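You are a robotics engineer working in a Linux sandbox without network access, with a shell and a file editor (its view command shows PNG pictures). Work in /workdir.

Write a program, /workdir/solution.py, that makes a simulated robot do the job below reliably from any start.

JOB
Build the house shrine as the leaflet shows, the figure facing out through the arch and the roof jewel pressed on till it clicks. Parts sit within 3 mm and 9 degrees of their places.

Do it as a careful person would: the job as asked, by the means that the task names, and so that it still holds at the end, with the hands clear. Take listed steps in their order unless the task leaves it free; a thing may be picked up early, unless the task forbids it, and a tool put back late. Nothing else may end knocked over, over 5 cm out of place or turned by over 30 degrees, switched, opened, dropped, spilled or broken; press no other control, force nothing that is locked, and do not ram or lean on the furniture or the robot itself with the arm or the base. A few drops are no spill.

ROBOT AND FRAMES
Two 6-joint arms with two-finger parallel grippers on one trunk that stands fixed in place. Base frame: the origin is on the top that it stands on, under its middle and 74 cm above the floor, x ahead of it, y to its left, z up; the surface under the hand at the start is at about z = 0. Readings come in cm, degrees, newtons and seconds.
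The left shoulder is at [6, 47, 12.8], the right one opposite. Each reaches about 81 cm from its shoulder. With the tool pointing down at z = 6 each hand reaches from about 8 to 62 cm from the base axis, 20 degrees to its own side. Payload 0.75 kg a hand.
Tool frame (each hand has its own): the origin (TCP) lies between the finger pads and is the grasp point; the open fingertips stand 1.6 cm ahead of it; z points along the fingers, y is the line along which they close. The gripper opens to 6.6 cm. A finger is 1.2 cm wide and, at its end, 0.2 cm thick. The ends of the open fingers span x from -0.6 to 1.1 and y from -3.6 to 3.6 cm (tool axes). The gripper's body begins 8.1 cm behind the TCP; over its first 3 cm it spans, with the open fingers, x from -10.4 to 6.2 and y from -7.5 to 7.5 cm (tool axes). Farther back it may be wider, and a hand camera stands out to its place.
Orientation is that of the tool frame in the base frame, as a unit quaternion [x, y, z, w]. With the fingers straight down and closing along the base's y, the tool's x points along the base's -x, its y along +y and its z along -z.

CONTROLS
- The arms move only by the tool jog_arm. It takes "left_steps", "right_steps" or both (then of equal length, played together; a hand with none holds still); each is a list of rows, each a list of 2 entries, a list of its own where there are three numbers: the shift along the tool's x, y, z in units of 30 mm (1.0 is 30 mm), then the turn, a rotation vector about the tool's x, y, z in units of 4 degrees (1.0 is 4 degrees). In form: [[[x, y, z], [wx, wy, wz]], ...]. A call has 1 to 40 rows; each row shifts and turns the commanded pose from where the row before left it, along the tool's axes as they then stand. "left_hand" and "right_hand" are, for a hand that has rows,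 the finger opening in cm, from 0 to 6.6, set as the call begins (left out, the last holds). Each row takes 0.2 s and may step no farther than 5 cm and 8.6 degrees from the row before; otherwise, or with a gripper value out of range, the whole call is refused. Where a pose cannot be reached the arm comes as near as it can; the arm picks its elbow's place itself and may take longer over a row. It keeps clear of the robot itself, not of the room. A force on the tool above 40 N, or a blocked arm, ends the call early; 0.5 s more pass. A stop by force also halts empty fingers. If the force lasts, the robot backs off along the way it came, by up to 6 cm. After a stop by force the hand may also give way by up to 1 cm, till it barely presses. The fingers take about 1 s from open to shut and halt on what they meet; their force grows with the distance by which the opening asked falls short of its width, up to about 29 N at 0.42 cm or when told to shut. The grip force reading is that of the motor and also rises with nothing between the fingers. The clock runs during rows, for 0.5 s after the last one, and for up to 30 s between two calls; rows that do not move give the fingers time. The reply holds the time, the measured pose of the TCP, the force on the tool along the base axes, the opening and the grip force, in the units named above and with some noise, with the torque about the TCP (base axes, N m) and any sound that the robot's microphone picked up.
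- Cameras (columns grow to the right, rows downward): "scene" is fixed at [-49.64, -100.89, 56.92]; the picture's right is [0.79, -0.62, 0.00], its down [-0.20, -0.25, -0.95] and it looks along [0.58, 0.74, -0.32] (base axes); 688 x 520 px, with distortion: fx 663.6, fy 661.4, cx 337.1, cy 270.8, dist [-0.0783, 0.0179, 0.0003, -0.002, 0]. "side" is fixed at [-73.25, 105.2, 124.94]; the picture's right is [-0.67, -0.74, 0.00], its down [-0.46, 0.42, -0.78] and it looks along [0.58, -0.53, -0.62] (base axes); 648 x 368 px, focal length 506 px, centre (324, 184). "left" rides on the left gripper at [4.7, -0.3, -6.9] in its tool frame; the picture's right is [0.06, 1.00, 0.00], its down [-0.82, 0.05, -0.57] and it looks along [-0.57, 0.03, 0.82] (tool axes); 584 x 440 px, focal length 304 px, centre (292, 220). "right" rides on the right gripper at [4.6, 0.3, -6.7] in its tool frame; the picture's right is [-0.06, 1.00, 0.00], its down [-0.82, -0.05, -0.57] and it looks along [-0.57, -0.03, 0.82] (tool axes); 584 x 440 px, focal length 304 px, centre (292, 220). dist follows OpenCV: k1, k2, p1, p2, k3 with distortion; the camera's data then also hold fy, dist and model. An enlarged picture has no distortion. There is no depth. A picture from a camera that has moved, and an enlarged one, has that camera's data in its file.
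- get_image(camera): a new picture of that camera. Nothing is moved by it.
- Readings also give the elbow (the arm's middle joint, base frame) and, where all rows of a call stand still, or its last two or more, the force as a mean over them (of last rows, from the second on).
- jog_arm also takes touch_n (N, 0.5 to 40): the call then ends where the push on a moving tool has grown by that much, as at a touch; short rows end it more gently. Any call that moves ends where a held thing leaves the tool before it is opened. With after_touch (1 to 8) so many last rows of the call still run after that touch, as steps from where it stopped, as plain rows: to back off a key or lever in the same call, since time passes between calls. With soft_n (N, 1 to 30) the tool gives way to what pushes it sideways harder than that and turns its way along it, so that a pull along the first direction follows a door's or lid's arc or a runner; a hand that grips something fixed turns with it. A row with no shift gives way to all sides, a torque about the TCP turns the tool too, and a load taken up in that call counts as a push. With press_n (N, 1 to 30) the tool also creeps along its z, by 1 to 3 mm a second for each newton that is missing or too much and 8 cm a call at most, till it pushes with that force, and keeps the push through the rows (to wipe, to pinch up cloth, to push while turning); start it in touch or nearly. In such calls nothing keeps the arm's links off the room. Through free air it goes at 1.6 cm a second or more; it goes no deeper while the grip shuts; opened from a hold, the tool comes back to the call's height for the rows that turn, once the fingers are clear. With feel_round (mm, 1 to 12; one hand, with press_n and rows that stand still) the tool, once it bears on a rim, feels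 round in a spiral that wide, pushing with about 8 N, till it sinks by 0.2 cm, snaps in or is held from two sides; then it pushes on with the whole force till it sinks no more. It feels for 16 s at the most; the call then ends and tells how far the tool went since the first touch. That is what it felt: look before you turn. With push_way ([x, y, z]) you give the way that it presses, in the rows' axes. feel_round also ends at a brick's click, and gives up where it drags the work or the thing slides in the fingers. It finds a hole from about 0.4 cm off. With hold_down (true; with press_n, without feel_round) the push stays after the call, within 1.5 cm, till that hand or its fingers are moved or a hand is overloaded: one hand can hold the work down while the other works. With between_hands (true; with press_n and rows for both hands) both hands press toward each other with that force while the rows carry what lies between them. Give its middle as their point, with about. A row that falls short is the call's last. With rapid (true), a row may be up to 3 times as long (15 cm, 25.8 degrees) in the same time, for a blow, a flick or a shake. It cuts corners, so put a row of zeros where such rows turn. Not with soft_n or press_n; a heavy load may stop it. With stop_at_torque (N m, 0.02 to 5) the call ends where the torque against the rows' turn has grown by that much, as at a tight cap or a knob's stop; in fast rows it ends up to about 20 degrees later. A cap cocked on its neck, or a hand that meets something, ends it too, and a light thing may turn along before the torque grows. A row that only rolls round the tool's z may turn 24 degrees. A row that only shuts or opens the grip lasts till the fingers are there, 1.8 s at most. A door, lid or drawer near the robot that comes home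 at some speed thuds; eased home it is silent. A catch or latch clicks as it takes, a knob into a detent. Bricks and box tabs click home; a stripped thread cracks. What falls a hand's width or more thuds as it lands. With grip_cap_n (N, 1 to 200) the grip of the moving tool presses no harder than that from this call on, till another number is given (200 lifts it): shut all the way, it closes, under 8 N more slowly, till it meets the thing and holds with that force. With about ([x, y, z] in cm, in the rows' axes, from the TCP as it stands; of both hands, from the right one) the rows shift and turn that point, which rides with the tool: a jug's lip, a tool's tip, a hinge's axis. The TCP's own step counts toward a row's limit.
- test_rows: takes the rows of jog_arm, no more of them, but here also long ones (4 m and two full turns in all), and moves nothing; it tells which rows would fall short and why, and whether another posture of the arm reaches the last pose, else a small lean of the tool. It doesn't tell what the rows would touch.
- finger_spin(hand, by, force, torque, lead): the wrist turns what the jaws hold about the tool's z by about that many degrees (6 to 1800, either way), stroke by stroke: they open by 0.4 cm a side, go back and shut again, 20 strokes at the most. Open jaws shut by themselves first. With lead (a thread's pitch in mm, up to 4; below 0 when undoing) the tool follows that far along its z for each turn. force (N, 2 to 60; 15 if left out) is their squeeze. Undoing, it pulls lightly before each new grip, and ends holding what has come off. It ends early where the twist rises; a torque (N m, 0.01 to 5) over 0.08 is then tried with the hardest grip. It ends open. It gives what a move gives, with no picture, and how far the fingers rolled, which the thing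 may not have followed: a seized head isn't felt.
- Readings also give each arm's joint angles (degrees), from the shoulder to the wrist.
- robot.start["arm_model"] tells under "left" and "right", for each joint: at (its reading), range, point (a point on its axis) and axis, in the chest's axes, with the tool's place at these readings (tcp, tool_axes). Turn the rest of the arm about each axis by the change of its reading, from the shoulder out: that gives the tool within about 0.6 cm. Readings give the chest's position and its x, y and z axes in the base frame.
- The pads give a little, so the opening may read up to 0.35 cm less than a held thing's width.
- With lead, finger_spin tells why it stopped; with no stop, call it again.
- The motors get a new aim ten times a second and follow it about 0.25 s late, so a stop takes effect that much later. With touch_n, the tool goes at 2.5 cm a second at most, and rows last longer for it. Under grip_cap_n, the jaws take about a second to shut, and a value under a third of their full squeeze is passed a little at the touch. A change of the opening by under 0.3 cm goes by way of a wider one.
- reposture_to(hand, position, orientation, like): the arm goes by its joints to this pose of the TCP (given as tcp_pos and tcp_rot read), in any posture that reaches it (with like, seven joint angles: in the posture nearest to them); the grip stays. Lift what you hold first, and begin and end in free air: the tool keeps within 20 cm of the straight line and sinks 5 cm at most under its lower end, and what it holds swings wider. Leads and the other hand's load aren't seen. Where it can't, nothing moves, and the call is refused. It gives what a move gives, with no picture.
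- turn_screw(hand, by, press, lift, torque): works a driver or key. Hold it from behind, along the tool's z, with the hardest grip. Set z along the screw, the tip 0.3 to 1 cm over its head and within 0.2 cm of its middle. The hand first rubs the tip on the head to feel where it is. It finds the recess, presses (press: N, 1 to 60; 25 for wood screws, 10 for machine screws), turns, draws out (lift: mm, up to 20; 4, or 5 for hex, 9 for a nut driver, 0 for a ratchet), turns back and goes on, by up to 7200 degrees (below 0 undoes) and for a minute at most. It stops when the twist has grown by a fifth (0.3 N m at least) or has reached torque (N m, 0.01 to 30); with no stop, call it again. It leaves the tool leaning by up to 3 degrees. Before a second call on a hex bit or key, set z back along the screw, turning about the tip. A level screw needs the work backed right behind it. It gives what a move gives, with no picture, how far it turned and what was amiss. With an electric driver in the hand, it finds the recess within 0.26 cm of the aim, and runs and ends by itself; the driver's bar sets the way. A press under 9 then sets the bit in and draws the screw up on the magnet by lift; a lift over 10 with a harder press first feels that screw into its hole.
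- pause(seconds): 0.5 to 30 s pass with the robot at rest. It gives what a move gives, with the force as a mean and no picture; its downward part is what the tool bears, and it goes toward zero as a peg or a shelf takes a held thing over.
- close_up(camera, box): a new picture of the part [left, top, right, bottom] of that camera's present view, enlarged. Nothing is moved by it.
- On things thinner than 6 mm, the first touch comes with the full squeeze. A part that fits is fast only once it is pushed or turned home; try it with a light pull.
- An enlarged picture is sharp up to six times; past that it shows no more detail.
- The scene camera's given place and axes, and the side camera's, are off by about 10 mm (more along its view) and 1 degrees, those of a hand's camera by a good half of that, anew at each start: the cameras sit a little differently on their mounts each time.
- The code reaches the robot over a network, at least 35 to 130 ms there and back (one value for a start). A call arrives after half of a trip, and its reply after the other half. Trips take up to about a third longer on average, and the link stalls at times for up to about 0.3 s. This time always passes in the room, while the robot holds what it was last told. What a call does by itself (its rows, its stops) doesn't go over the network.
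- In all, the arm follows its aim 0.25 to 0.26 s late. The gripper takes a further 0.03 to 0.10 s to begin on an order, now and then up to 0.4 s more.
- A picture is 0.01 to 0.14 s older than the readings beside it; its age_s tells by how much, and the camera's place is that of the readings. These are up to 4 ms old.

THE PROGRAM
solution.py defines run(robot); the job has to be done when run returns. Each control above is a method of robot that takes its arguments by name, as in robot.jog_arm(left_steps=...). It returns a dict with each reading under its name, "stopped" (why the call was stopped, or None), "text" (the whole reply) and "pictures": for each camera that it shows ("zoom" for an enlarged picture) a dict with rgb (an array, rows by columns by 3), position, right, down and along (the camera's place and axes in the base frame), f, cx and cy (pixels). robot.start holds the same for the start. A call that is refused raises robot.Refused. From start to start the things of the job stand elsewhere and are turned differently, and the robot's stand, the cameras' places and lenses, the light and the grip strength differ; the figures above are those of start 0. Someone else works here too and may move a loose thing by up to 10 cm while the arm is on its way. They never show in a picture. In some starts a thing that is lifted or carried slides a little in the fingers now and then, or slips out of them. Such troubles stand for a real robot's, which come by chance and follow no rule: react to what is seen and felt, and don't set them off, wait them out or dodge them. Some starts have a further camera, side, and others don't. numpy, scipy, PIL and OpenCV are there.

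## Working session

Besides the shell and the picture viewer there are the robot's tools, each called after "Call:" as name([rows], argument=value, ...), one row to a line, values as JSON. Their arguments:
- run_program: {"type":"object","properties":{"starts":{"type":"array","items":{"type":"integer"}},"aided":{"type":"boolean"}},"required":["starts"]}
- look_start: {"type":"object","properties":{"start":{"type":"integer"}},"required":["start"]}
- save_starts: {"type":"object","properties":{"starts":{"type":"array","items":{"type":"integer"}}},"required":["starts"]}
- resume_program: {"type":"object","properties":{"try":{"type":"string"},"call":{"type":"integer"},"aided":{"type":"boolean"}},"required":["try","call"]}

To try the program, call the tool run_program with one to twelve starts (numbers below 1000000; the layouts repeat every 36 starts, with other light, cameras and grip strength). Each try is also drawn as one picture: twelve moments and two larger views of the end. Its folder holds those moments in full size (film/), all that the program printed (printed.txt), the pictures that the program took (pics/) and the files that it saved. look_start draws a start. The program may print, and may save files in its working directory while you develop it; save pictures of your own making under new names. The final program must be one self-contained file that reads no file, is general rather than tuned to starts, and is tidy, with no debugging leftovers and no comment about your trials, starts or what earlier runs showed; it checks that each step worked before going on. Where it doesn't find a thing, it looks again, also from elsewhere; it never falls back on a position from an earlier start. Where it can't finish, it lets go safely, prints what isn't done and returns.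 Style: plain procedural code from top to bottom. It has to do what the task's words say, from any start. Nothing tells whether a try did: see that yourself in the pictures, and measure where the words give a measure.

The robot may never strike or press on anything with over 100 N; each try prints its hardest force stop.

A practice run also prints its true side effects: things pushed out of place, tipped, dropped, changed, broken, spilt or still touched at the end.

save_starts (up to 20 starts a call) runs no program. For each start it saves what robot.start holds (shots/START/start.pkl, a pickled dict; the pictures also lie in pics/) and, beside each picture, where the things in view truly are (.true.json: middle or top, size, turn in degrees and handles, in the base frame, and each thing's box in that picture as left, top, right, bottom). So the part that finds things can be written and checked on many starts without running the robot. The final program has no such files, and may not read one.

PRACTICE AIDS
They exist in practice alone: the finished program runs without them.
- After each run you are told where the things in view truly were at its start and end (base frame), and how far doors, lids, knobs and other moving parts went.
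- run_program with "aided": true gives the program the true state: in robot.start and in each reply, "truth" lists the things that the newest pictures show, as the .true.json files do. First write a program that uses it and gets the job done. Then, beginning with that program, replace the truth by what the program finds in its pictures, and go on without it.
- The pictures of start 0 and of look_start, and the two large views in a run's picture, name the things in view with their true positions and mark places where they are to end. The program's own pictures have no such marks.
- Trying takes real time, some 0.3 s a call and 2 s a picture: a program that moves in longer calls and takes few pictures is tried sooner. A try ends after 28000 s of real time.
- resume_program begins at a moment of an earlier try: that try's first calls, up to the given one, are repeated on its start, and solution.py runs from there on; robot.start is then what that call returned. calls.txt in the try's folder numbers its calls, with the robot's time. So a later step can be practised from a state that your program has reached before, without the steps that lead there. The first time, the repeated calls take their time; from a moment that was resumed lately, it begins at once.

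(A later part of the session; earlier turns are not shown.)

```bash
cd /workdir && cat src/i_grip.py src/d_models.py
```

```text
# ---------------------------------------------------------------- choosing grips and places

RECESS = 0.6
# Where each part belongs on the base, in the leaflet's order.
SEATS = {
    'halo': flat(0, 5.7, DECK - 1), 'lotus': flat(0, PEG, DECK), 'figure': flat(0, PEG, DECK + 1.7),
    **{'post %d' % (n + 1): flat(4.5 * i, 3 + 4.5 * j, DECK - 1) for n, (i, j) in enumerate(CORNERS)},
    'plain': flat(0, 7.5, DECK), 'lattice 1': flat(-4.5, 3, DECK, 90), 'lattice 2': flat(4.5, 3, DECK, 90), 'arch': flat(0, -1.5, DECK),
    'bowl': flat(0, -6.9, DECK - RECESS), 'candlestick 1': flat(-5, -6.9, DECK - RECESS), 'candlestick 2': flat(5, -6.9, DECK - RECESS),
    'lid': flat(0, -6.9, DECK - RECESS + 2.18), 'ceiling': flat(0, 3, DECK + 12), 'roof': flat(0, 3, DECK + 13), 'jewel': flat(0, 3, DECK + 18.12)}
ROUND, QUARTERS, HALVES = range(0, 360, 15), range(0, 360, 90), (0, 180)
TILTS = (0, 12, 24, 36, -18)
# For parts that lie on their side: tilts that serve to stand them up, and places along them where they can be gripped square on.
STEEP = dict(post=(50, 65, -50, -65), candlestick=(48, 60, -45), figure=(48, 60, -45), jewel=(45,))
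STATIONS = dict(post=(3.5, 7.0, 10.5), candlestick=(2.1, 5.3), figure=(2.4,), jewel=(1.4,))
Grip = namedtuple('Grip', 'tip width opening yaws turns depth')
# Height of the fingertips on the part, its width there, the opening beforehand, the directions of the grip,
# the turns of the part that make no difference, and how deep the part goes into its seat.
GRIPS = dict(
    base=Grip(2.45, 0.94, 2.8, QUARTERS, [0], 0.0), halo=Grip(8.2, 0.5, 2.2, [0], HALVES, 1.0),
    lotus=Grip(0.5, 4.35, 6.2, range(0, 90, 15), QUARTERS, 0.9), figure=Grip(3.7, 2.9, 5.2, ROUND, [0], 0.9),
    post=Grip(11.0, 1.8, 3.6, [0], QUARTERS, 1.0), plain=Grip(10.0, 0.5, 1.9, [0], HALVES, 12.0),
    lattice=Grip(8.6, 0.5, 2.2, [0], HALVES, 12.0), arch=Grip(10.4, 0.5, 2.2, [0], HALVES, 12.0),
    bowl=Grip(1.5, 4.0, 6.0, [0], ROUND, RECESS), candlestick=Grip(4.7, 0.98, 3.0, [0], ROUND, RECESS),
    lid=Grip(1.75, 1.24, 3.2, [0], ROUND, 0.62), ceiling=Grip(1.15, 3.0, 5.0, [0], QUARTERS, 1.0),
    roof=Grip(3.9, 3.36, 5.4, [0], QUARTERS, 1.4), jewel=Grip(0.85, 2.25, 4.2, [0], ROUND, 0.9),
    prod=Grip(11.8, 0.0, 0.1, [0], ROUND, 0.0))
PINCH = np.array([0.27, 0.0, 1.6])
LIFT = 4.5
SPARE_REACH = 1.2
SHIFT_COST = 2.5
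TIGHTEST = -0.15


def holds(kind):
    """The tool's poses in the frame of a part: one row for each grip, one column for each equivalent turn."""
    grip, rows = GRIPS[kind], []
    ways = [(tilt, grip.tip) for tilt in TILTS + STEEP.get(kind, ())] + [(tilt, z - 0.5) for tilt in (90, -90) for z in STATIONS.get(kind, ())]
    for yaw, (tilt, tip) in product(grip.yaws, ways):
        R = aim(yaw, tilt)
        T = pose((0, PEG * (kind == 'base'), tip + 0.5 * abs(R[2, 0]) + 0.4 * abs(R[2, 2])) - R @ (PINCH - (0, 0, 0.4)), R)
        rows.append([flat(0, 0, 0, turn) @ T for turn in grip.turns])
    return np.array(rows)


HOLDS = {kind: holds(kind) for kind in GRIPS}


def strain(h, tools, rise):
    """How awkward tool poses and the way up from them are for an arm; infinite where it cannot take them."""
    low, high, (trunk, foot) = inverse(h, tools), inverse(h, raised(tools, rise)), body_room(tools)
    cost = ((np.maximum(62 - high[..., 2], 0) / 24) ** 2 + (np.maximum(35 - low[..., 4], 0) / 15) ** 2 + (low[..., 3] / 90) ** 2
            + (np.maximum(np.abs(low[..., 5]) - 150, 0) / 20) ** 2 + np.maximum(np.abs(low - high).max(-1) / rise - 4, 0) / 3
            + np.maximum(2 - trunk, 0) + np.maximum(2.6 - foot, 0) + np.maximum(1 - foot, 0)
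            + (np.arccos(np.clip(-tools[..., 2, 2], -1, 1)) / 1.22) ** 2 + (5 * tools[..., 2, 1]) ** 2)
    able = (np.minimum(slack(h, low), slack(h, high)) > 1) & (np.abs(low[..., 3]) < 110) & (trunk > 0) & (tools[..., 2, 2] < -0.35)
    return np.where(able, cost, np.inf)


def crowding(tools, rise, gap, space):
    """How little room the hand has at tool poses and on the way up from them; infinite where it has none."""
    balls, room = hand_balls(gap), np.inf
    for height in np.linspace(0, rise, 2 + int(rise / 3)):
        points = np.moveaxis(raised(tools, height)[..., :3, :] @ np.c_[balls[:, :3], np.ones(len(balls))].T, -1, -2)
        free = box_distance(points.reshape(-1, 3), space).reshape(points.shape[:-1])
        free = np.minimum(free, np.where(balls[:, 3] > 1, points[..., 2] - 0.5, 9)) - balls[:, 3]
        room = np.minimum(room, np.min(free - 0.6 * (balls[:, 3] > 1), axis=-1))
    return np.where(room > TIGHTEST, 0.5 / np.clip(room, 0.15, 2.0) + 20 * np.maximum(0.15 - room, 0), np.inf)


def seat_rise(name):
    return GRIPS[kind_of(name)].depth + 3.0


def room_costs(name, T, rise, things):
    """The cost of each grip and turn for the room that it has among the things; steep grips are a last resort."""
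    kind = kind_of(name)
    near = {n: P for n, P in things.items() if n != name and (n == 'leaflet' or norm(P[:2, 3] - T[:2, 3]) < 32)}
    space, steep = obstacles('left', things=near, partner=False), HOLDS[kind][..., 2, 2] > -0.75
    return crowding(T @ HOLDS[kind], rise, GRIPS[kind].opening, space) + 10 * steep


def costs(name, T, rise, things):
    """The cost of having a part in hand at a pose, for each arm, grip and turn."""
    return np.array([strain(h, T @ HOLDS[kind_of(name)], rise) for h in SIDE]) + room_costs(name, T, rise, things)


def fits_arm(h, name, tool, rise, things):
    """Whether the whole arm has room at a tool pose and above it."""
    hand, space = hand_balls(GRIPS[kind_of(name)].opening), obstacles(h, [name], things, partner=False)
    return all(clearance(h, inverse(h, raised(tool, z)), hand, space)[0] > TIGHTEST for z in (0, rise))


def choose_grip(name, target, rise, things, failed=()):
    """The cost, the arm and the hold that best suit both picking a part up and putting it at the target, unlike tool poses that failed."""
    hold, hands = HOLDS[kind_of(name)], list(SIDE)
    pick, place = costs(name, things[name], LIFT, things), costs(name, target, rise, things)
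    pick[[ARM[h]['held'] is not None for h in hands]] = np.inf
    for tool in failed:
        pick += 4 * (np.sum((things[name] @ hold * tool)[..., :3, :3], axis=(-2, -1)) > 1 + 2 * np.cos(np.radians(20)))
    for _ in range(60):
        total = pick + place.min(2, keepdims=True)
        arm, grip, first = np.unravel_index(total.argmin(), total.shape)
        last = place[arm, grip].argmin()
        if np.isinf(total.min()):
            break
        if not fits_arm(hands[arm], name, target @ hold[grip, last], rise, things):
            place[arm, grip, last] = np.inf
        elif not fits_arm(hands[arm], name, things[name] @ hold[grip, first], LIFT, things):
            pick[arm, grip, first] = np.inf
        else:
            return total.min(), hands[arm], hold[grip, first]
    return np.inf, None, None


def foreseen(site, name):
    """The things as they will stand when it is a part's turn."""
    earlier = list(SEATS)[:list(SEATS).index(name)]
    return {**THINGS, 'base': site, **{part: site @ SEATS[part] for part in earlier}}


def covered(poses, name):
    """Points spread over the ground that a thing covers at each of some poses."""
    a, b = BLOCKS[kind_of(name)][0][:2]
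    points = np.array(list(product(np.linspace(-a, a, 2 + int(a)), np.linspace(-b, b, 2 + int(b)), [0.5], [1])))
    return (poses[..., :3, :] @ points.T).swapaxes(-1, -2)


def gaps(points, names):
    """How far each of an array of points stays from the named things."""
    space = obstacles('left', things={n: THINGS[n] for n in names}, partner=False)
    return box_distance(points.reshape(-1, 3), space).reshape(points.shape[:-1])


def way(A, B):
    """Poses on the straight way from one to another."""
    step = between(A, B)
    return np.array([nudge(A, step * share) for share in np.linspace(0, 1, 2 + int(norm(step[:3]) / 2 + norm(step[3:]) * 6))])


def on_its_side(name):
    """The attitude in which a toppled part lies level on the table, about its middle, with the same side down."""
    x, y, _ = -THINGS[name][2, :3]
    return pose((0, 0, BLOCKS[kind_of(name)][0][1]), rot('y', 90) @ turn_z(-np.arctan2(y, x))) @ pose(-middle_of(name))


def resting_place(name, site, lying):
    """A free place on the table, off the base's way to its site, where a part can be stood or laid and be taken on from, or None."""
    kind, here, seat, later = kind_of(name), THINGS[name], site @ SEATS[name], foreseen(site, name)
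    attitude, turns = (on_its_side(name), range(0, 360, 45)) if lying else (np.eye(4), range(0, 360 // len(GRIPS[kind].turns), 45))
    spots = GROUND[::6, ::6][free_ground([name])[::6, ::6]]
    swept = covered(way(THINGS['base'], site), 'base').reshape(-1, 3)
    room = np.minimum(gaps(spots, set(THINGS) - {name}), cdist(spots, swept).min(1) - 1) - np.abs(apply(attitude, FRAMES[kind])[:, :2]).max()
    keep = (room > 2.5) & (spots[:, 0] > 12) & (np.abs(spots[:, 1]) < 40)
    places = np.reshape([flat(x, y, 0, yaw) for x, y, _ in spots[keep] for yaw in turns], (-1, 4, 4)) @ attitude
    there = np.array([[strain(h, places[:, None] @ row, LIFT).min(1) for row in HOLDS[kind]] for h in SIDE])
    stood_next = lying and name in SMALL
    onward = np.where(HOLDS[kind][:, 0, 2, 2] < -0.35, 0, np.inf) if stood_next else costs(name, seat, seat_rise(name), later).min(2)
    total = 8 / np.minimum(np.repeat(room[keep], len(turns)), 8) + np.linalg.norm(places[:, :2, 3] - here[:2, 3], axis=1) / 50
    for cost in (costs(name, here, LIFT, THINGS).min(2), onward):
        total = total + (there + cost[..., None]).min((0, 1))
    for T in places[np.argsort(total)[:min(30, np.isfinite(total).sum())]]:
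        if choose_grip(name, T, LIFT, THINGS)[1] and (stood_next or choose_grip(name, seat, seat_rise(name), {**later, name: T})[1]):
            return T
    return None


def site_cost(site, blockers):
    """The cost of building at a site, and all small parts that have to be put elsewhere first."""
    total, blockers = 0.0, list(blockers)
    for name, seat in SEATS.items():
        things = {n: T for n, T in foreseen(site, name).items() if n == name or n not in blockers or T is not THINGS[n]}
        rise = seat_rise(name) + SPARE_REACH
        cost = np.inf if name in blockers else choose_grip(name, site @ seat, rise, things)[0]
        if name in SMALL and cost > 3.5:
            aside = choose_grip(name, site @ seat, rise, {**things, name: raised(site @ seat, 0.5)})[0]
            if name in blockers or aside + SHIFT_COST < cost:
                cost, blockers = aside + SHIFT_COST, blockers + [name] * (name not in blockers)
        total += min(cost, 40)
    return total, blockers


def building_site():
    """The place for the base from which the arms best reach all seats, and the small parts that are in the way there."""
    here, fixed = THINGS['base'], set(THINGS) - set(SMALL) - {'base'}
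    sites = np.array([here] + [flat(x, y, 0, yaw_of(here) + turn) for x, y, turn in product(range(16, 42, 2), range(-13, 11, 2), range(-24, 25, 12))])
    points = covered(sites, 'base')
    room = np.minimum(gaps(points, fixed), np.linalg.norm(points, axis=2) - 7).min(1)
    sites, room = (a[(room > 1.2) | (np.arange(len(room)) == 0)] for a in (sites, room))
    effort = 6 / np.clip(room, 1, 6) + [norm(between(here, T) * (1, 1, 1, 12, 12, 12)) / 12 + 1.5 * (n > 0) for n, T in enumerate(sites)]
    total = effort.copy()
    for name, seat in SEATS.items():
        things = foreseen(np.eye(4), name)
        built = {n: T for n, T in things.items() if T is not THINGS[n]}
        pick = costs(name, THINGS[name], LIFT, {n: T for n, T in things.items() if n not in built}).min(2)
        if name in SMALL:
            pick = np.minimum(pick, min(pick.min(), 9) + SHIFT_COST)
        place = np.array([strain(h, (sites @ seat)[:, None, None] @ HOLDS[kind_of(name)], seat_rise(name) + SPARE_REACH) for h in SIDE])
        place = place + room_costs(name, seat, seat_rise(name), built)
        total += np.minimum((place.min(3) + pick[:, None]).min((0, 2)), 40)
    options, checked = [], []
    for n in np.argsort(total)[:200]:
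        swept = covered(way(here, sites[n]), 'base')
        if n == 0 or gaps(swept, fixed).min() > min(1.0, room[0] - 0.3):
            blockers = [name for name in SMALL if n and gaps(swept, [name]).min() < 1.2]
            options.append((total[n] + SHIFT_COST * len(blockers), n, blockers))
    for _, n, blockers in sorted(options):
        if len(checked) > 5 and min(checked)[0] < 45 or len(checked) > 20:
            break
        if all(norm(between(sites[n], sites[m]) * (1, 1, 1, 12, 12, 12)) > 3 for _, m, _ in checked):
            if n == 0 or choose_grip('base', sites[n], LIFT, {k: T for k, T in THINGS.items() if k not in blockers})[1]:
                cost, blockers = site_cost(sites[n], blockers)
                checked.append((cost + effort[n], n, blockers))
    _, n, blockers = min(checked, default=(0, 0, []))
    return sites[n], blockers


# ---------------------------------------------------------------- shapes of the gripper and of the kit

def fingers(gap, whole=True):
    """The fingers in the tool frame; their tapered ends alone, or with the part next to the camera."""
    pieces = []
    for s in (-1, 1):
        ends = [(x, s * (gap / 2 + y), 1.6) for x in (-0.223, 0.77) for y in (0.0, 0.165)]
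        ends += [(x, s * (gap / 2 + y), -3.0) for x in (-1.787, 1.721) for y in (0.412, 2.075)]
        pieces.append(solid(ends, 'black', False))
        if whole:
            roots = [(x, s * (gap / 2 + y), z) for x0, x1, y0, y1, z in
                     ((-1.8, 1.7, 0.4, 2.1, -2.9), (-2.6, 2.45, 0.45, 2.5, -4.2), (-2.6, 2.45, 0.5, 2.9, -5.6))
                     for x in (x0, x1) for y in (y0, y1)]
            pieces.append(solid(roots, 'black', False))
    return pieces


def pit(a, b, z, x=0.0, y=0.0):
    return box(a, b, z - 0.004, z + 0.004, 'pit', x, y)


def peg(a, top, z0, z1, z2, x=0.0, y=0.0):
    return stack([(a, a, z0), (a, a, z1), (top, top, z2)], 'tan', x, y)


def limb(a, b, radius, stuff):
    """A rod with round ends."""
    ball = unit([(i, j, k) for i in (-1, 0, 1) for j in (-1, 0, 1) for k in (-1, 0, 1) if i or j or k]) * radius
    return solid(np.r_[ball + a, ball + b], stuff, False)


def eave(i, j):
    """An upturned corner of the roof."""
    points = [(8.2, 8.2, 0.6), (8.2, 8.2, 1.45), (5, 5, 0), (5, 5, 1.65), (8.13, 5, 0), (5, 8.13, 0), (8.13, 5, 0.75), (5, 8.13, 0.75)]
    return solid(np.array(points) * (i, j, 1), 'slate', False)


DECK, PEG = 2.4, 2.7
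CORNERS = [(-1, 1), (1, 1), (-1, -1), (1, -1)]
LEAF = [(1.35, 1.27), (2.54, 3.9), (2.78, 6.1), (2.36, 7.9), (1.5, 9.3), (0.07, 11.2)]
PANEL = [(3.85, 0.15, 0), (3.95, 0.25, 0.13), (3.95, 0.25, 11.5), (3.74, 0.13, 11.8)]
SHAPES = dict(
    base=[box(7.5, 9.8, 0, 1.15, 'black'), box(7.1, 9.4, 1.15, DECK, 'red'), pit(1.03, 0.28, DECK, 0, 5.7), peg(0.47, 0.33, DECK, 3.1, 3.3, 0, PEG)]
    + [pit(0.53, 0.53, DECK, 4.5 * i, 3 + 4.5 * j) for i, j in CORNERS]
    + [turned([(r, DECK - 0.004), (r, DECK + 0.004)], 'pit', x, -6.9) for r, x in ((1.25, -5), (1.35, 0), (1.25, 5))],
    halo=[solid([(i * a * share, j * b, z) for a, z in LEAF for share, b in ((1, 0.15), (0.55, 0.21)) for i, j in CORNERS], 'gold', False),
          box(1.28, 0.32, 1, 1.27, 'gold'), stack([(0.88, 0.13, 0), (0.98, 0.23, 0.1), (0.98, 0.23, 1)], 'gold')],
    lotus=[turned([(1.8, 0), (1.8, 0.3)], 'gold'), turned([(1.8, 0.3), (2.2, 0.84), (2.11, 1.7)], 'gold', creases=True), peg(0.39, 0.27, 1.7, 2.38, 2.6)],
    figure=[turned(profile, 'robe', squash=0.8) for profile in (
        [(1.6, 0), (1.4, 2)], [(1.4, 2), (1.55, 3.9), (1.43, 5.03), (0.82, 5.66)], [(0.85, 5.6), (0.89, 6.37), (0.68, 7.02), (0.2, 7.43)])]
    + [box(0.14, 0.1, 0.55, 3.3, 'gold', 0, -1.25, False), turned([(0.15, 5.7), (0.44, 6.0), (0.44, 6.57), (0.15, 6.92)], 'tan', 0, -0.53, 0.75)]
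    + [limb(a, (1.35 * s, -0.82, 3.36), 0.37, 'robe') for s in (-1, 1) for a in ((1.2 * s, -0.32, 4.7), (0, -1.46, 3.88))],
    post=[box(0.2875, 0.2875, 1, 13, 'red', 0.6125 * i, 0.6125 * j) for i, j in CORNERS]
    + [box(0.5, 0.5, 1, 13, 'red'), peg(0.35, 0.15, 13, 13.55, 14), peg(0.48, 0.36, 1, 0.25, 0)],
    plain=[stack(PANEL, 'brown')], lattice=[stack(PANEL, 'tan')],
    arch=[solid([(s * x, y, z) for a, b, z in PANEL for x in (a, 2.75) for y in (-b, b)], 'gold') for s in (-1, 1)]
    + [stack([(2.75, b, z) for _, b, z in levels], 'gold') for levels in (PANEL[:2] + [(0, 0.25, 0.85)], [(0, 0.25, 10.3)] + PANEL[2:])],
    bowl=[turned([(1.19, 0), (1.29, 0.1), (1.29, 0.8)], 'brown'), turned([(1.46, 2.796), (1.46, 2.804)], 'black'),
          turned([(1.29, 0.8), (1.9, 1.3), (2.0, 1.7), (2.0, 2.6), (1.91, 2.8)], 'brown')],
    candlestick=[turned([(1.11, 0), (1.19, 0.08), (1.19, 0.87), (0.59, 1.28)], 'brown'), turned([(0.59, 1.28), (0.59, 3.55)], 'brown'),
                 turned([(0.59, 2.97), (0.78, 3.29), (0.59, 3.55)], 'brown'), turned([(0.59, 3.55), (0.99, 4.09), (0.99, 4.34)], 'brown'),
                 turned([(0.49, 4.34), (0.49, 6.19), (0.1, 6.4)], 'red')],
    lid=[turned([(1.3, 0), (1.4, 0.1), (1.4, 0.62)], 'gold'), turned([(1.9, 0.62), (1.9, 0.89), (1.34, 1.38), (0.62, 1.7)], 'gold'),
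         turned([(0.62, 1.7), (0.62, 2.63), (0.29, 2.91)], 'gold')],
    ceiling=[stack([(5.6, 5.6, 0), (6.2, 6.2, 0.6), (6.2, 6.2, 1)], 'red'), peg(1.5, 1.3, 1, 2.15, 2.4)]
    + [pit(0.4, 0.4, z, 4.5 * i, 4.5 * j) for i, j in CORNERS for z in (0, 1)],
    roof=[stack([(a, b, 0), (a, b, 0.72), (min(a, 4.7), min(b, 4.7), 1.8)], 'slate', creases=False) for a, b in ((8.13, 5), (5, 8.13))]
    + [stack([(4.7, 4.7, 1.8), (1.68, 1.68, 3.8)], 'slate', creases=False), box(1.68, 1.68, 3.8, 5.12, 'gold'),
       turned([(0.26, 5.12), (0.26, 5.85), (0.16, 6.0)], 'gold')] + [eave(i, j) for i, j in CORNERS],
    jewel=[turned([(0.8, 0), (0.8, 0.3)], 'gold'), turned([(0.8, 0.3), (1.05, 0.8), (1.14, 1.4), (1.0, 2.0), (0.5, 2.6), (0.07, 3.3)], 'gold')],
    rack=[box(4.63, 10.76, 0, 1.8, 'tan')], holder=[box(9.85, 2.9, 0, 2, 'tan')], leaflet=[box(0.05, 21.07, 0, 30.1, 'paper')])

# Rough solids for keeping clear: half width, half depth, bottom, top, corner radius.
BLOCKS = dict(
    base=[(7.5, 9.8, 0, DECK, 0)], halo=[(2.75, 0.25, 1, 8.5, 0), (1.4, 0.2, 0, 11.2, 0)], lotus=[(2.2, 2.2, 0, 1.7, 2.2), (0.4, 0.4, 0, 2.6, 0)],
    figure=[(1.7, 1.5, 0, 5.6, 1.2), (0.9, 0.9, 0, 7.4, 0.9)], post=[(0.9, 0.9, 1, 13, 0), (0.4, 0.4, 0, 14, 0)],
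    plain=[(3.95, 0.25, 0, 11.8, 0)], lattice=[(3.95, 0.25, 0, 11.8, 0)], arch=[(3.95, 0.25, 0, 11.8, 0)],
    bowl=[(2, 2, 0, 2.8, 2)], candlestick=[(1.2, 1.2, 0, 1.2, 1.2), (1, 1, 0, 4.4, 1), (0.5, 0.5, 0, 6.4, 0.5)],
    lid=[(1.9, 1.9, 0, 1.4, 1.9), (0.65, 0.65, 0, 3, 0.65)], ceiling=[(6.2, 6.2, 0, 1, 0), (1.5, 1.5, 0, 2.4, 0)],
    roof=[(8.2, 8.2, 0, 1.5, 0), (4, 4, 0, 3, 0), (1.7, 1.7, 0, 5.1, 0), (0.3, 0.3, 0, 6, 0.3)], jewel=[(1.15, 1.15, 0, 3.3, 1.15)],
    rack=[(4.7, 10.8, 0, 1.8, 0)], holder=[(9.9, 2.9, 0, 2, 0)], leaflet=[(0.3, 21.2, 0, 30.2, 0)])

# How the parts come in the rack and in the holder, and which stand there and on the base at present.
SLOTS = dict(
    rack={'halo': flat(0, -8.92, 1), 'plain': flat(0, -4.38, 0.6), 'lattice 1': flat(0, 0.03, 0.6), 'arch': flat(0, 4.43, 0.6),
          'lattice 2': flat(0, 8.84, 0.6)},
    holder={'post %d' % (n + 1): flat(5 * n - 7.5, 0, 1) for n in range(4)})
STORED = dict(rack=dict(SLOTS['rack']), holder=dict(SLOTS['holder']), base={})
```

```bash
cd /workdir && cat src/j_handle.py
```

```text
# ---------------------------------------------------------------- fine moves, picking up and putting down

SWING = np.array([0.8, 0.0, 1.2, 0.8, 1.0, 0.8])  # degrees that take up each joint's slack
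DRAG = np.array([0.18, 0.0, 0.4, 0.17, 0.25, 0.15])
STIFFNESS = np.radians([43, 265, 227, 10, 37, 10])  # N m to a degree
STROKE = 1.2
LOST = {}


def pinned(h, goal, point, shoulder):
    """Joint angles with the given shoulder angle that put a point of the tool where the goal pose has it."""
    q, weights = inverse(h, goal), np.array([50, 50, 50, 0.7, 0.7, 2.0])
    q[1] = shoulder
    for _ in range(4):
        tool, axes, points = chain(h, q)
        miss = np.r_[apply(goal, point) - apply(tool, point), np.degrees(between(tool, goal)[3:])]
        J = np.vstack([np.radians(np.cross(axes, apply(tool, point) - points).T), axes.T]) * (1, 0, 1, 1, 1, 1)
        q = q + np.linalg.lstsq(J * weights[:, None], miss * weights, rcond=None)[0]
    return q


def poise(h, goal, point, height):
    """Bring the shoulder, the joint with most friction, to its angle at the goal while the tool stays at a height over that.
    It keeps still during the fine moves that follow, which steer the given point of the tool."""
    arm, wanted = ARM[h], inverse(h, goal)[1]
    for _ in range(5):
        off = wanted - arm['q'][1]
        if abs(off) < 0.4:
            break
        command = led(h, [pinned(h, raised(goal, height), point, wanted)])[0]
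        command[1] = wanted + np.sign(off) * max(np.sign(off) * (arm['command'] - arm['q'])[1], 0.6)
        play(h, np.linspace(arm['command'], command, 3)[1:], 1)
    low, high = (pinned(h, raised(goal, z), point, arm['q'][1]) for z in (0, STROKE))
    back = np.where(high >= low, 1, -1)
    arm['stance'] = dict(point=point, shoulder=arm['q'][1], preload=back * np.maximum(SWING - np.abs(high - low), 0), bias=-back * DRAG, strokes=0)


def height_over(h, goal):
    point = ARM[h]['stance']['point']
    return apply(ARM[h]['tool'], point)[2] - apply(goal, point)[2]


def sink(h, goal, heights, gain=0.0, preloads=0.0, swing=0.0):
    """Move finely through heights over the goal, the shoulder turning by swing. With a gain, the move ends in free air and
    teaches the bias of the commands and of the force. Tells the height reached."""
    arm, stance, turns = ARM[h], ARM[h]['stance'], np.linspace(0, swing, len(heights) + 1)[1:]
    rows = np.array([pinned(h, raised(goal, z), stance['point'], arm['q'][1] + turn) for z, turn in zip(heights, turns)])
    rows += stance['bias'] + np.outer(preloads, stance['preload'])
    rows[:, 1] = stance['shoulder'] + turns
    play(h, rows)
    stance['shoulder'] += swing
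    stance['bias'] += gain * (arm['command'] - arm['q'] - stance['bias'])
    if gain and not swing:
        stance['idle'] = arm['borne']
    return height_over(h, goal)


def stroke(h, goal, height, further=()):
    """Come down to a height over the goal with each joint's slack taken up the same way; learn from it, or go on through further heights."""
    stance, heights = ARM[h]['stance'], np.r_[height + STROKE * np.array([1, 0.6, 0.24, 0]), further]
    stance['strokes'] += 1
    return sink(h, goal, heights, 0 if further else max(1 / stance['strokes'], 0.3), [1, 0.6] + [0] * (len(heights) - 2))


def bear_down(h, goal, end, step=0.4):
    """Lower the tool to a height over the goal, never aiming far below where it is, unless it stalls or bears on something.
    Tells the height at which it has stopped."""
    arm, height, stalls = ARM[h], height_over(h, goal), 0
    while height > end + 0.1 and 2 * stalls + max(arm['borne'] - arm['stance']['idle'], 0) < 10 and not LINK['clicked']:
        before, height = height, sink(h, goal, np.linspace(height, max(height - step, end - 0.1) - 0.15 * stalls, 4)[1:])
        stalls = stalls + 1 if before - height < 0.1 else 0
    return height


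def glide(h, goal, end):
    """Lower the tool a long way, with the shoulder too, to about a height over the goal. Tells the height at which it has stopped."""
    height, stalls = height_over(h, goal), 0
    while height > end + 0.4 and stalls < 2:
        heights = np.linspace(height, max(height - 1.3, end), 5)[1:]
        swing = inverse(h, raised(goal, heights[-1]))[1] - ARM[h]['q'][1]
        before, height = height, sink(h, goal, heights, 0.5 * (stalls == 0), swing=swing / (1 + stalls))
        stalls = stalls + 1 if before - height < 0.15 else 0
    return height


def press(h, force):
    """Push straight down with about so many newtons."""
    arm, stance = ARM[h], ARM[h]['stance']
    tool, axes, points = chain(h, arm['q'])
    torques = -force * np.cross(axes, apply(tool, stance['point']) - points)[:, 2] / 100
    lead = np.where(SWING > 0, stance['bias'], BAND)
    play(h, np.linspace(arm['command'], arm['q'] + lead + torques / STIFFNESS, 4)[1:])


def lift_hand(h, height, pace=0.4):
    """Go straight up, as far as the arm reaches."""
    path = straight(h, ARM[h]['tool'], raised(ARM[h]['tool'], height))
    path = [q for q in path if q[2] > LOWEST[2] - 6]
    if path:
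        follow(h, [path], 1, pace)


def owner_of(name):
    return next((owner for owner, parts in STORED.items() if name in parts), name)


def beside(T, but=()):
    """The models and poses of the known things round a place."""
    return known([name for name, P in THINGS.items() if name in but or norm(P[:2, 3] - T[:2, 3]) > 24])


def sight(h, name):
    """Look at a thing from the hand that hovers over it, and note its exact place. Tells whether it is there."""
    owner = owner_of(name)
    family, T = [owner] + list(STORED.get(owner, {})), THINGS[owner]
    view = look(h, bounds(owner, T, 1.5))
    found = locate([view], whole(owner), T, spread((0.4, 0.4, 0.08), (0.3, 0.3, 1.0 if owner in STORED else 2.5)), beside(T, family))
    there = found['share'] > 0.35 and found['share'] + found['suits'] > 0.8
    if there:
        put(owner, found['T'])
    return there


def find_again(name):
    """Search for a thing that is not where it was."""
    owner = owner_of(name)
    before = THINGS[owner]
    forget(owner)
    try:
        find_near(owner, apply(before, middle_of(owner)) * (1, 1, 0), not standing(owner, before))
    finally:
        put(owner, THINGS.get(owner, before))


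def hover(h, tool, opening):
    """Bring an open hand over a tool pose, the other arm making way. Tells whether it has got there and may come down."""
    park(other(h))
    set_gap(h, opening, 3)
    return go(h, inverse(h, raised(tool, LIFT)), 3) and permitted(h, [[inverse(h, tool)]])


def lower_hand(h, goal):
    """Come down on a tool pose from hovering. Tells the height over it at which the hand has stopped."""
    poise(h, goal, PINCH, 2.8)
    sink(h, goal, (2.6, 2.1, 1.7), 1.0)
    sink(h, goal, (1.3, 0.9, 0.6), 0.6)
    return bear_down(h, goal, 0.0, 0.6)


def ease(h):
    """Take the strain off what the hand bears on."""
    arm = ARM[h]
    play(h, [arm['q'] + np.clip(arm['command'] - arm['q'], -BAND, BAND)], 1)


def close_on(h, name, hold):
    """Lower the hand that hovers over a thing and shut it. Tells whether it holds the thing; if not, the hand is drawn up again."""
    arm, grip, goal = ARM[h], GRIPS[kind_of(name)], THINGS[name] @ hold
    toppled, tips = lean_of(THINGS[name]) > 45, apply(goal, list(product((-0.25, 0.8), (-grip.opening / 2, grip.opening / 2), [1.6])))
    if lower_hand(h, raised(goal, toppled * max(0.4 - tips[:, 2].min(), 0))) < 0.35 + 0.5 * toppled:
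        if toppled:
            ease(h)
        off = apply(inv(arm['tool']) @ goal, PINCH) - PINCH
        set_gap(h, 0, 5)
        if abs(arm['gap'] - grip.width + 0.1) < 0.25 + 0.08 * grip.width:
            STORED.get(owner_of(name), {}).pop(name, None)
            arm.update(held=(name, pose(off * (1, 0, 1)) @ inv(hold)), pinch=arm['gap'], skew=np.eye(4), origin=THINGS.pop(name))
            return True
        set_gap(h, grip.opening, 5)
    lift_hand(h, LIFT)
    return False


def grasp(name, target, rise):
    """Close a hand on a thing, with a grip that also suits its target. Gives the hand."""
    failed = []
    for attempt in range(5):
        _, h, hold = choose_grip(name, target, rise, THINGS, failed)
        if h is None:
            raise Trouble('no grip on the %s is within reach' % name)
        tool = THINGS[name] @ hold
        if not hover(h, tool, GRIPS[kind_of(name)].opening):
            failed.append(tool)
            continue
        if sight(h, name):
            if close_on(h, name, hold):
                return h
            failed.append(tool)
            if len(failed) > 1 and owner_of(name) in SLOTS:
                del STORED[owner_of(name)][name]
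        find_again(name)
    raise Trouble('the %s could not be grasped' % name)


def held_pose(h):
    return ARM[h]['skew'] @ ARM[h]['tool'] @ ARM[h]['held'][1]


def carry(h, target, rise, shift):
    """Take the held part to its target plus a shift, at the handiest of its equivalent turns. Gives the target at that turn."""
    name, inside = ARM[h]['held']
    grip, ARM[h]['skew'] = GRIPS[kind_of(name)], np.eye(4)
    park(other(h))
    targets = np.array([target @ flat(0, 0, 0, turn) for turn in grip.turns])
    tools = targets @ inv(inside)
    cost = strain(h, tools, rise) + crowding(tools, rise, grip.opening, obstacles(h, partner=False))
    for n in np.argsort(cost)[:np.isfinite(cost).sum()]:
        if fits_arm(h, name, tools[n], rise, THINGS) and go(h, inverse(h, moved(tools[n], shift))):
            return targets[n]
    raise Trouble('the place of the %s is out of reach' % name)


def release(h):
    """Let go of the held part gently, and draw the hand up."""
    arm = ARM[h]
    name, THINGS[arm['held'][0]] = arm['held'][0], held_pose(h)
    ease(h)
    arm['held'] = None
    set_gap(h, GRIPS[kind_of(name)].opening, 5)
    lift_hand(h, LIFT)


def put_down(h, place):
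    """Put the held part at a place on the table, or back where it came from."""
    name, inside = ARM[h]['held']
    place = carry(h, place, LIFT, (0, 0, 2.5))
    goal = place @ inv(inside)
    poise(h, goal, inside[:3, 3] if lean_of(place) < 45 else PINCH, 2.3)
    sink(h, goal, (2.0, 1.5, 1.0), 1.0)
    bear_down(h, goal, -0.3)
    release(h)
    settle(name, pose((*THINGS[name][:2, 3], place[2, 3]), place[:3, :3]))


def shift_aside(name, site):
    """Stand a small part at a handier place on the table; lay a toppled part that cannot be stood up in a handier way.
    Tells whether it has been moved."""
    place = resting_place(name, site, False) if name in SMALL else None
    if place is None and kind_of(name) in STATIONS and lean_of(THINGS[name]) > 45:
        place = resting_place(name, site, True)
    if place is None:
        return False
    h = grasp(name, place, LIFT)
    upright = standing(name, ARM[h]['origin'])
    lift_hand(h, LIFT)
    put_down(h, place)
    if not (upright and sight(h, name)):
        find_again(name)
    return True


def look_after_base():
    """Note where the base stands now, with all that is on it."""
    found = examine('base', THINGS['base'])[1]
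    if found is None:
        find_again('base')
    put('base', level(THINGS['base'] if found is None else found))


def slide_base(site):
    """Draw the base over the table by its peg."""
    h = grasp('base', site, LIFT)
    inside = ARM[h]['held'][1]
    start = held_pose(h)
    follow(h, [inverse(h, way(start, flat(*site[:2, 3], start[2, 3], yaw_of(site)))[1:] @ inv(inside))], 2, 0.25)
    release(h)
    put('base', flat(*THINGS['base'][:2, 3], 0, yaw_of(site)))
    look_after_base()


def holder():
    return next((h for h in SIDE if ARM[h]['held']), None)


def slipped(h):
    """Whether the fingers have shut farther than the held part would let them."""
    return ARM[h]['gap'] < 0.9 * ARM[h]['pinch'] - 0.15


def draw_up(h):
    """Lift the held part clear of what it may stand in; note it as lost if it has left the fingers."""
    arm, name = ARM[h], ARM[h]['held'][0]
    over = between(THINGS['base'] @ SEATS[name], held_pose(h))
    if slipped(h):
        LOST[name], arm['held'] = arm['tool'][:3, 3] * (1, 1, 0), None
        set_gap(h, GRIPS[kind_of(name)].opening)
    lift_hand(h, max(seat_rise(name) - over[2], 1.0) if norm(over[:2]) < 3 else LIFT)


def put_back(h):
    """Return what a hand still holds to where it was taken from."""
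    if ARM[h]['held'] and ARM[h]['held'][0] == 'base':
        release(h)
    if ARM[h]['held']:
        draw_up(h)
    if ARM[h]['held']:
        put_down(h, ARM[h]['origin'])


def find_lost():
    for name in list(LOST):
        find_near(name, LOST[name], name not in LARGE)
        del LOST[name]


def prepare_site():
    """Bring the base to where both arms can build on it."""
    for attempt in range(5):
        try:
            if attempt:
                for h in SIDE:
                    put_back(h)
                find_lost()
                look_after_base()
            site, blockers = building_site()
            if all(shift_aside(name, site) for name in blockers) and norm(between(THINGS['base'], site)) > 0.01:
                slide_base(site)
            base = THINGS['base']
            if norm(between(base, site) * (1, 1, 1, 0, 0, 12)) < 1.5 and all(
                    choose_grip(name, base @ SEATS[name], seat_rise(name) + 0.5, foreseen(base, name))[1] for name in SEATS if name not in SMALL):
                return
        except Trouble as trouble:
            print(trouble)
```

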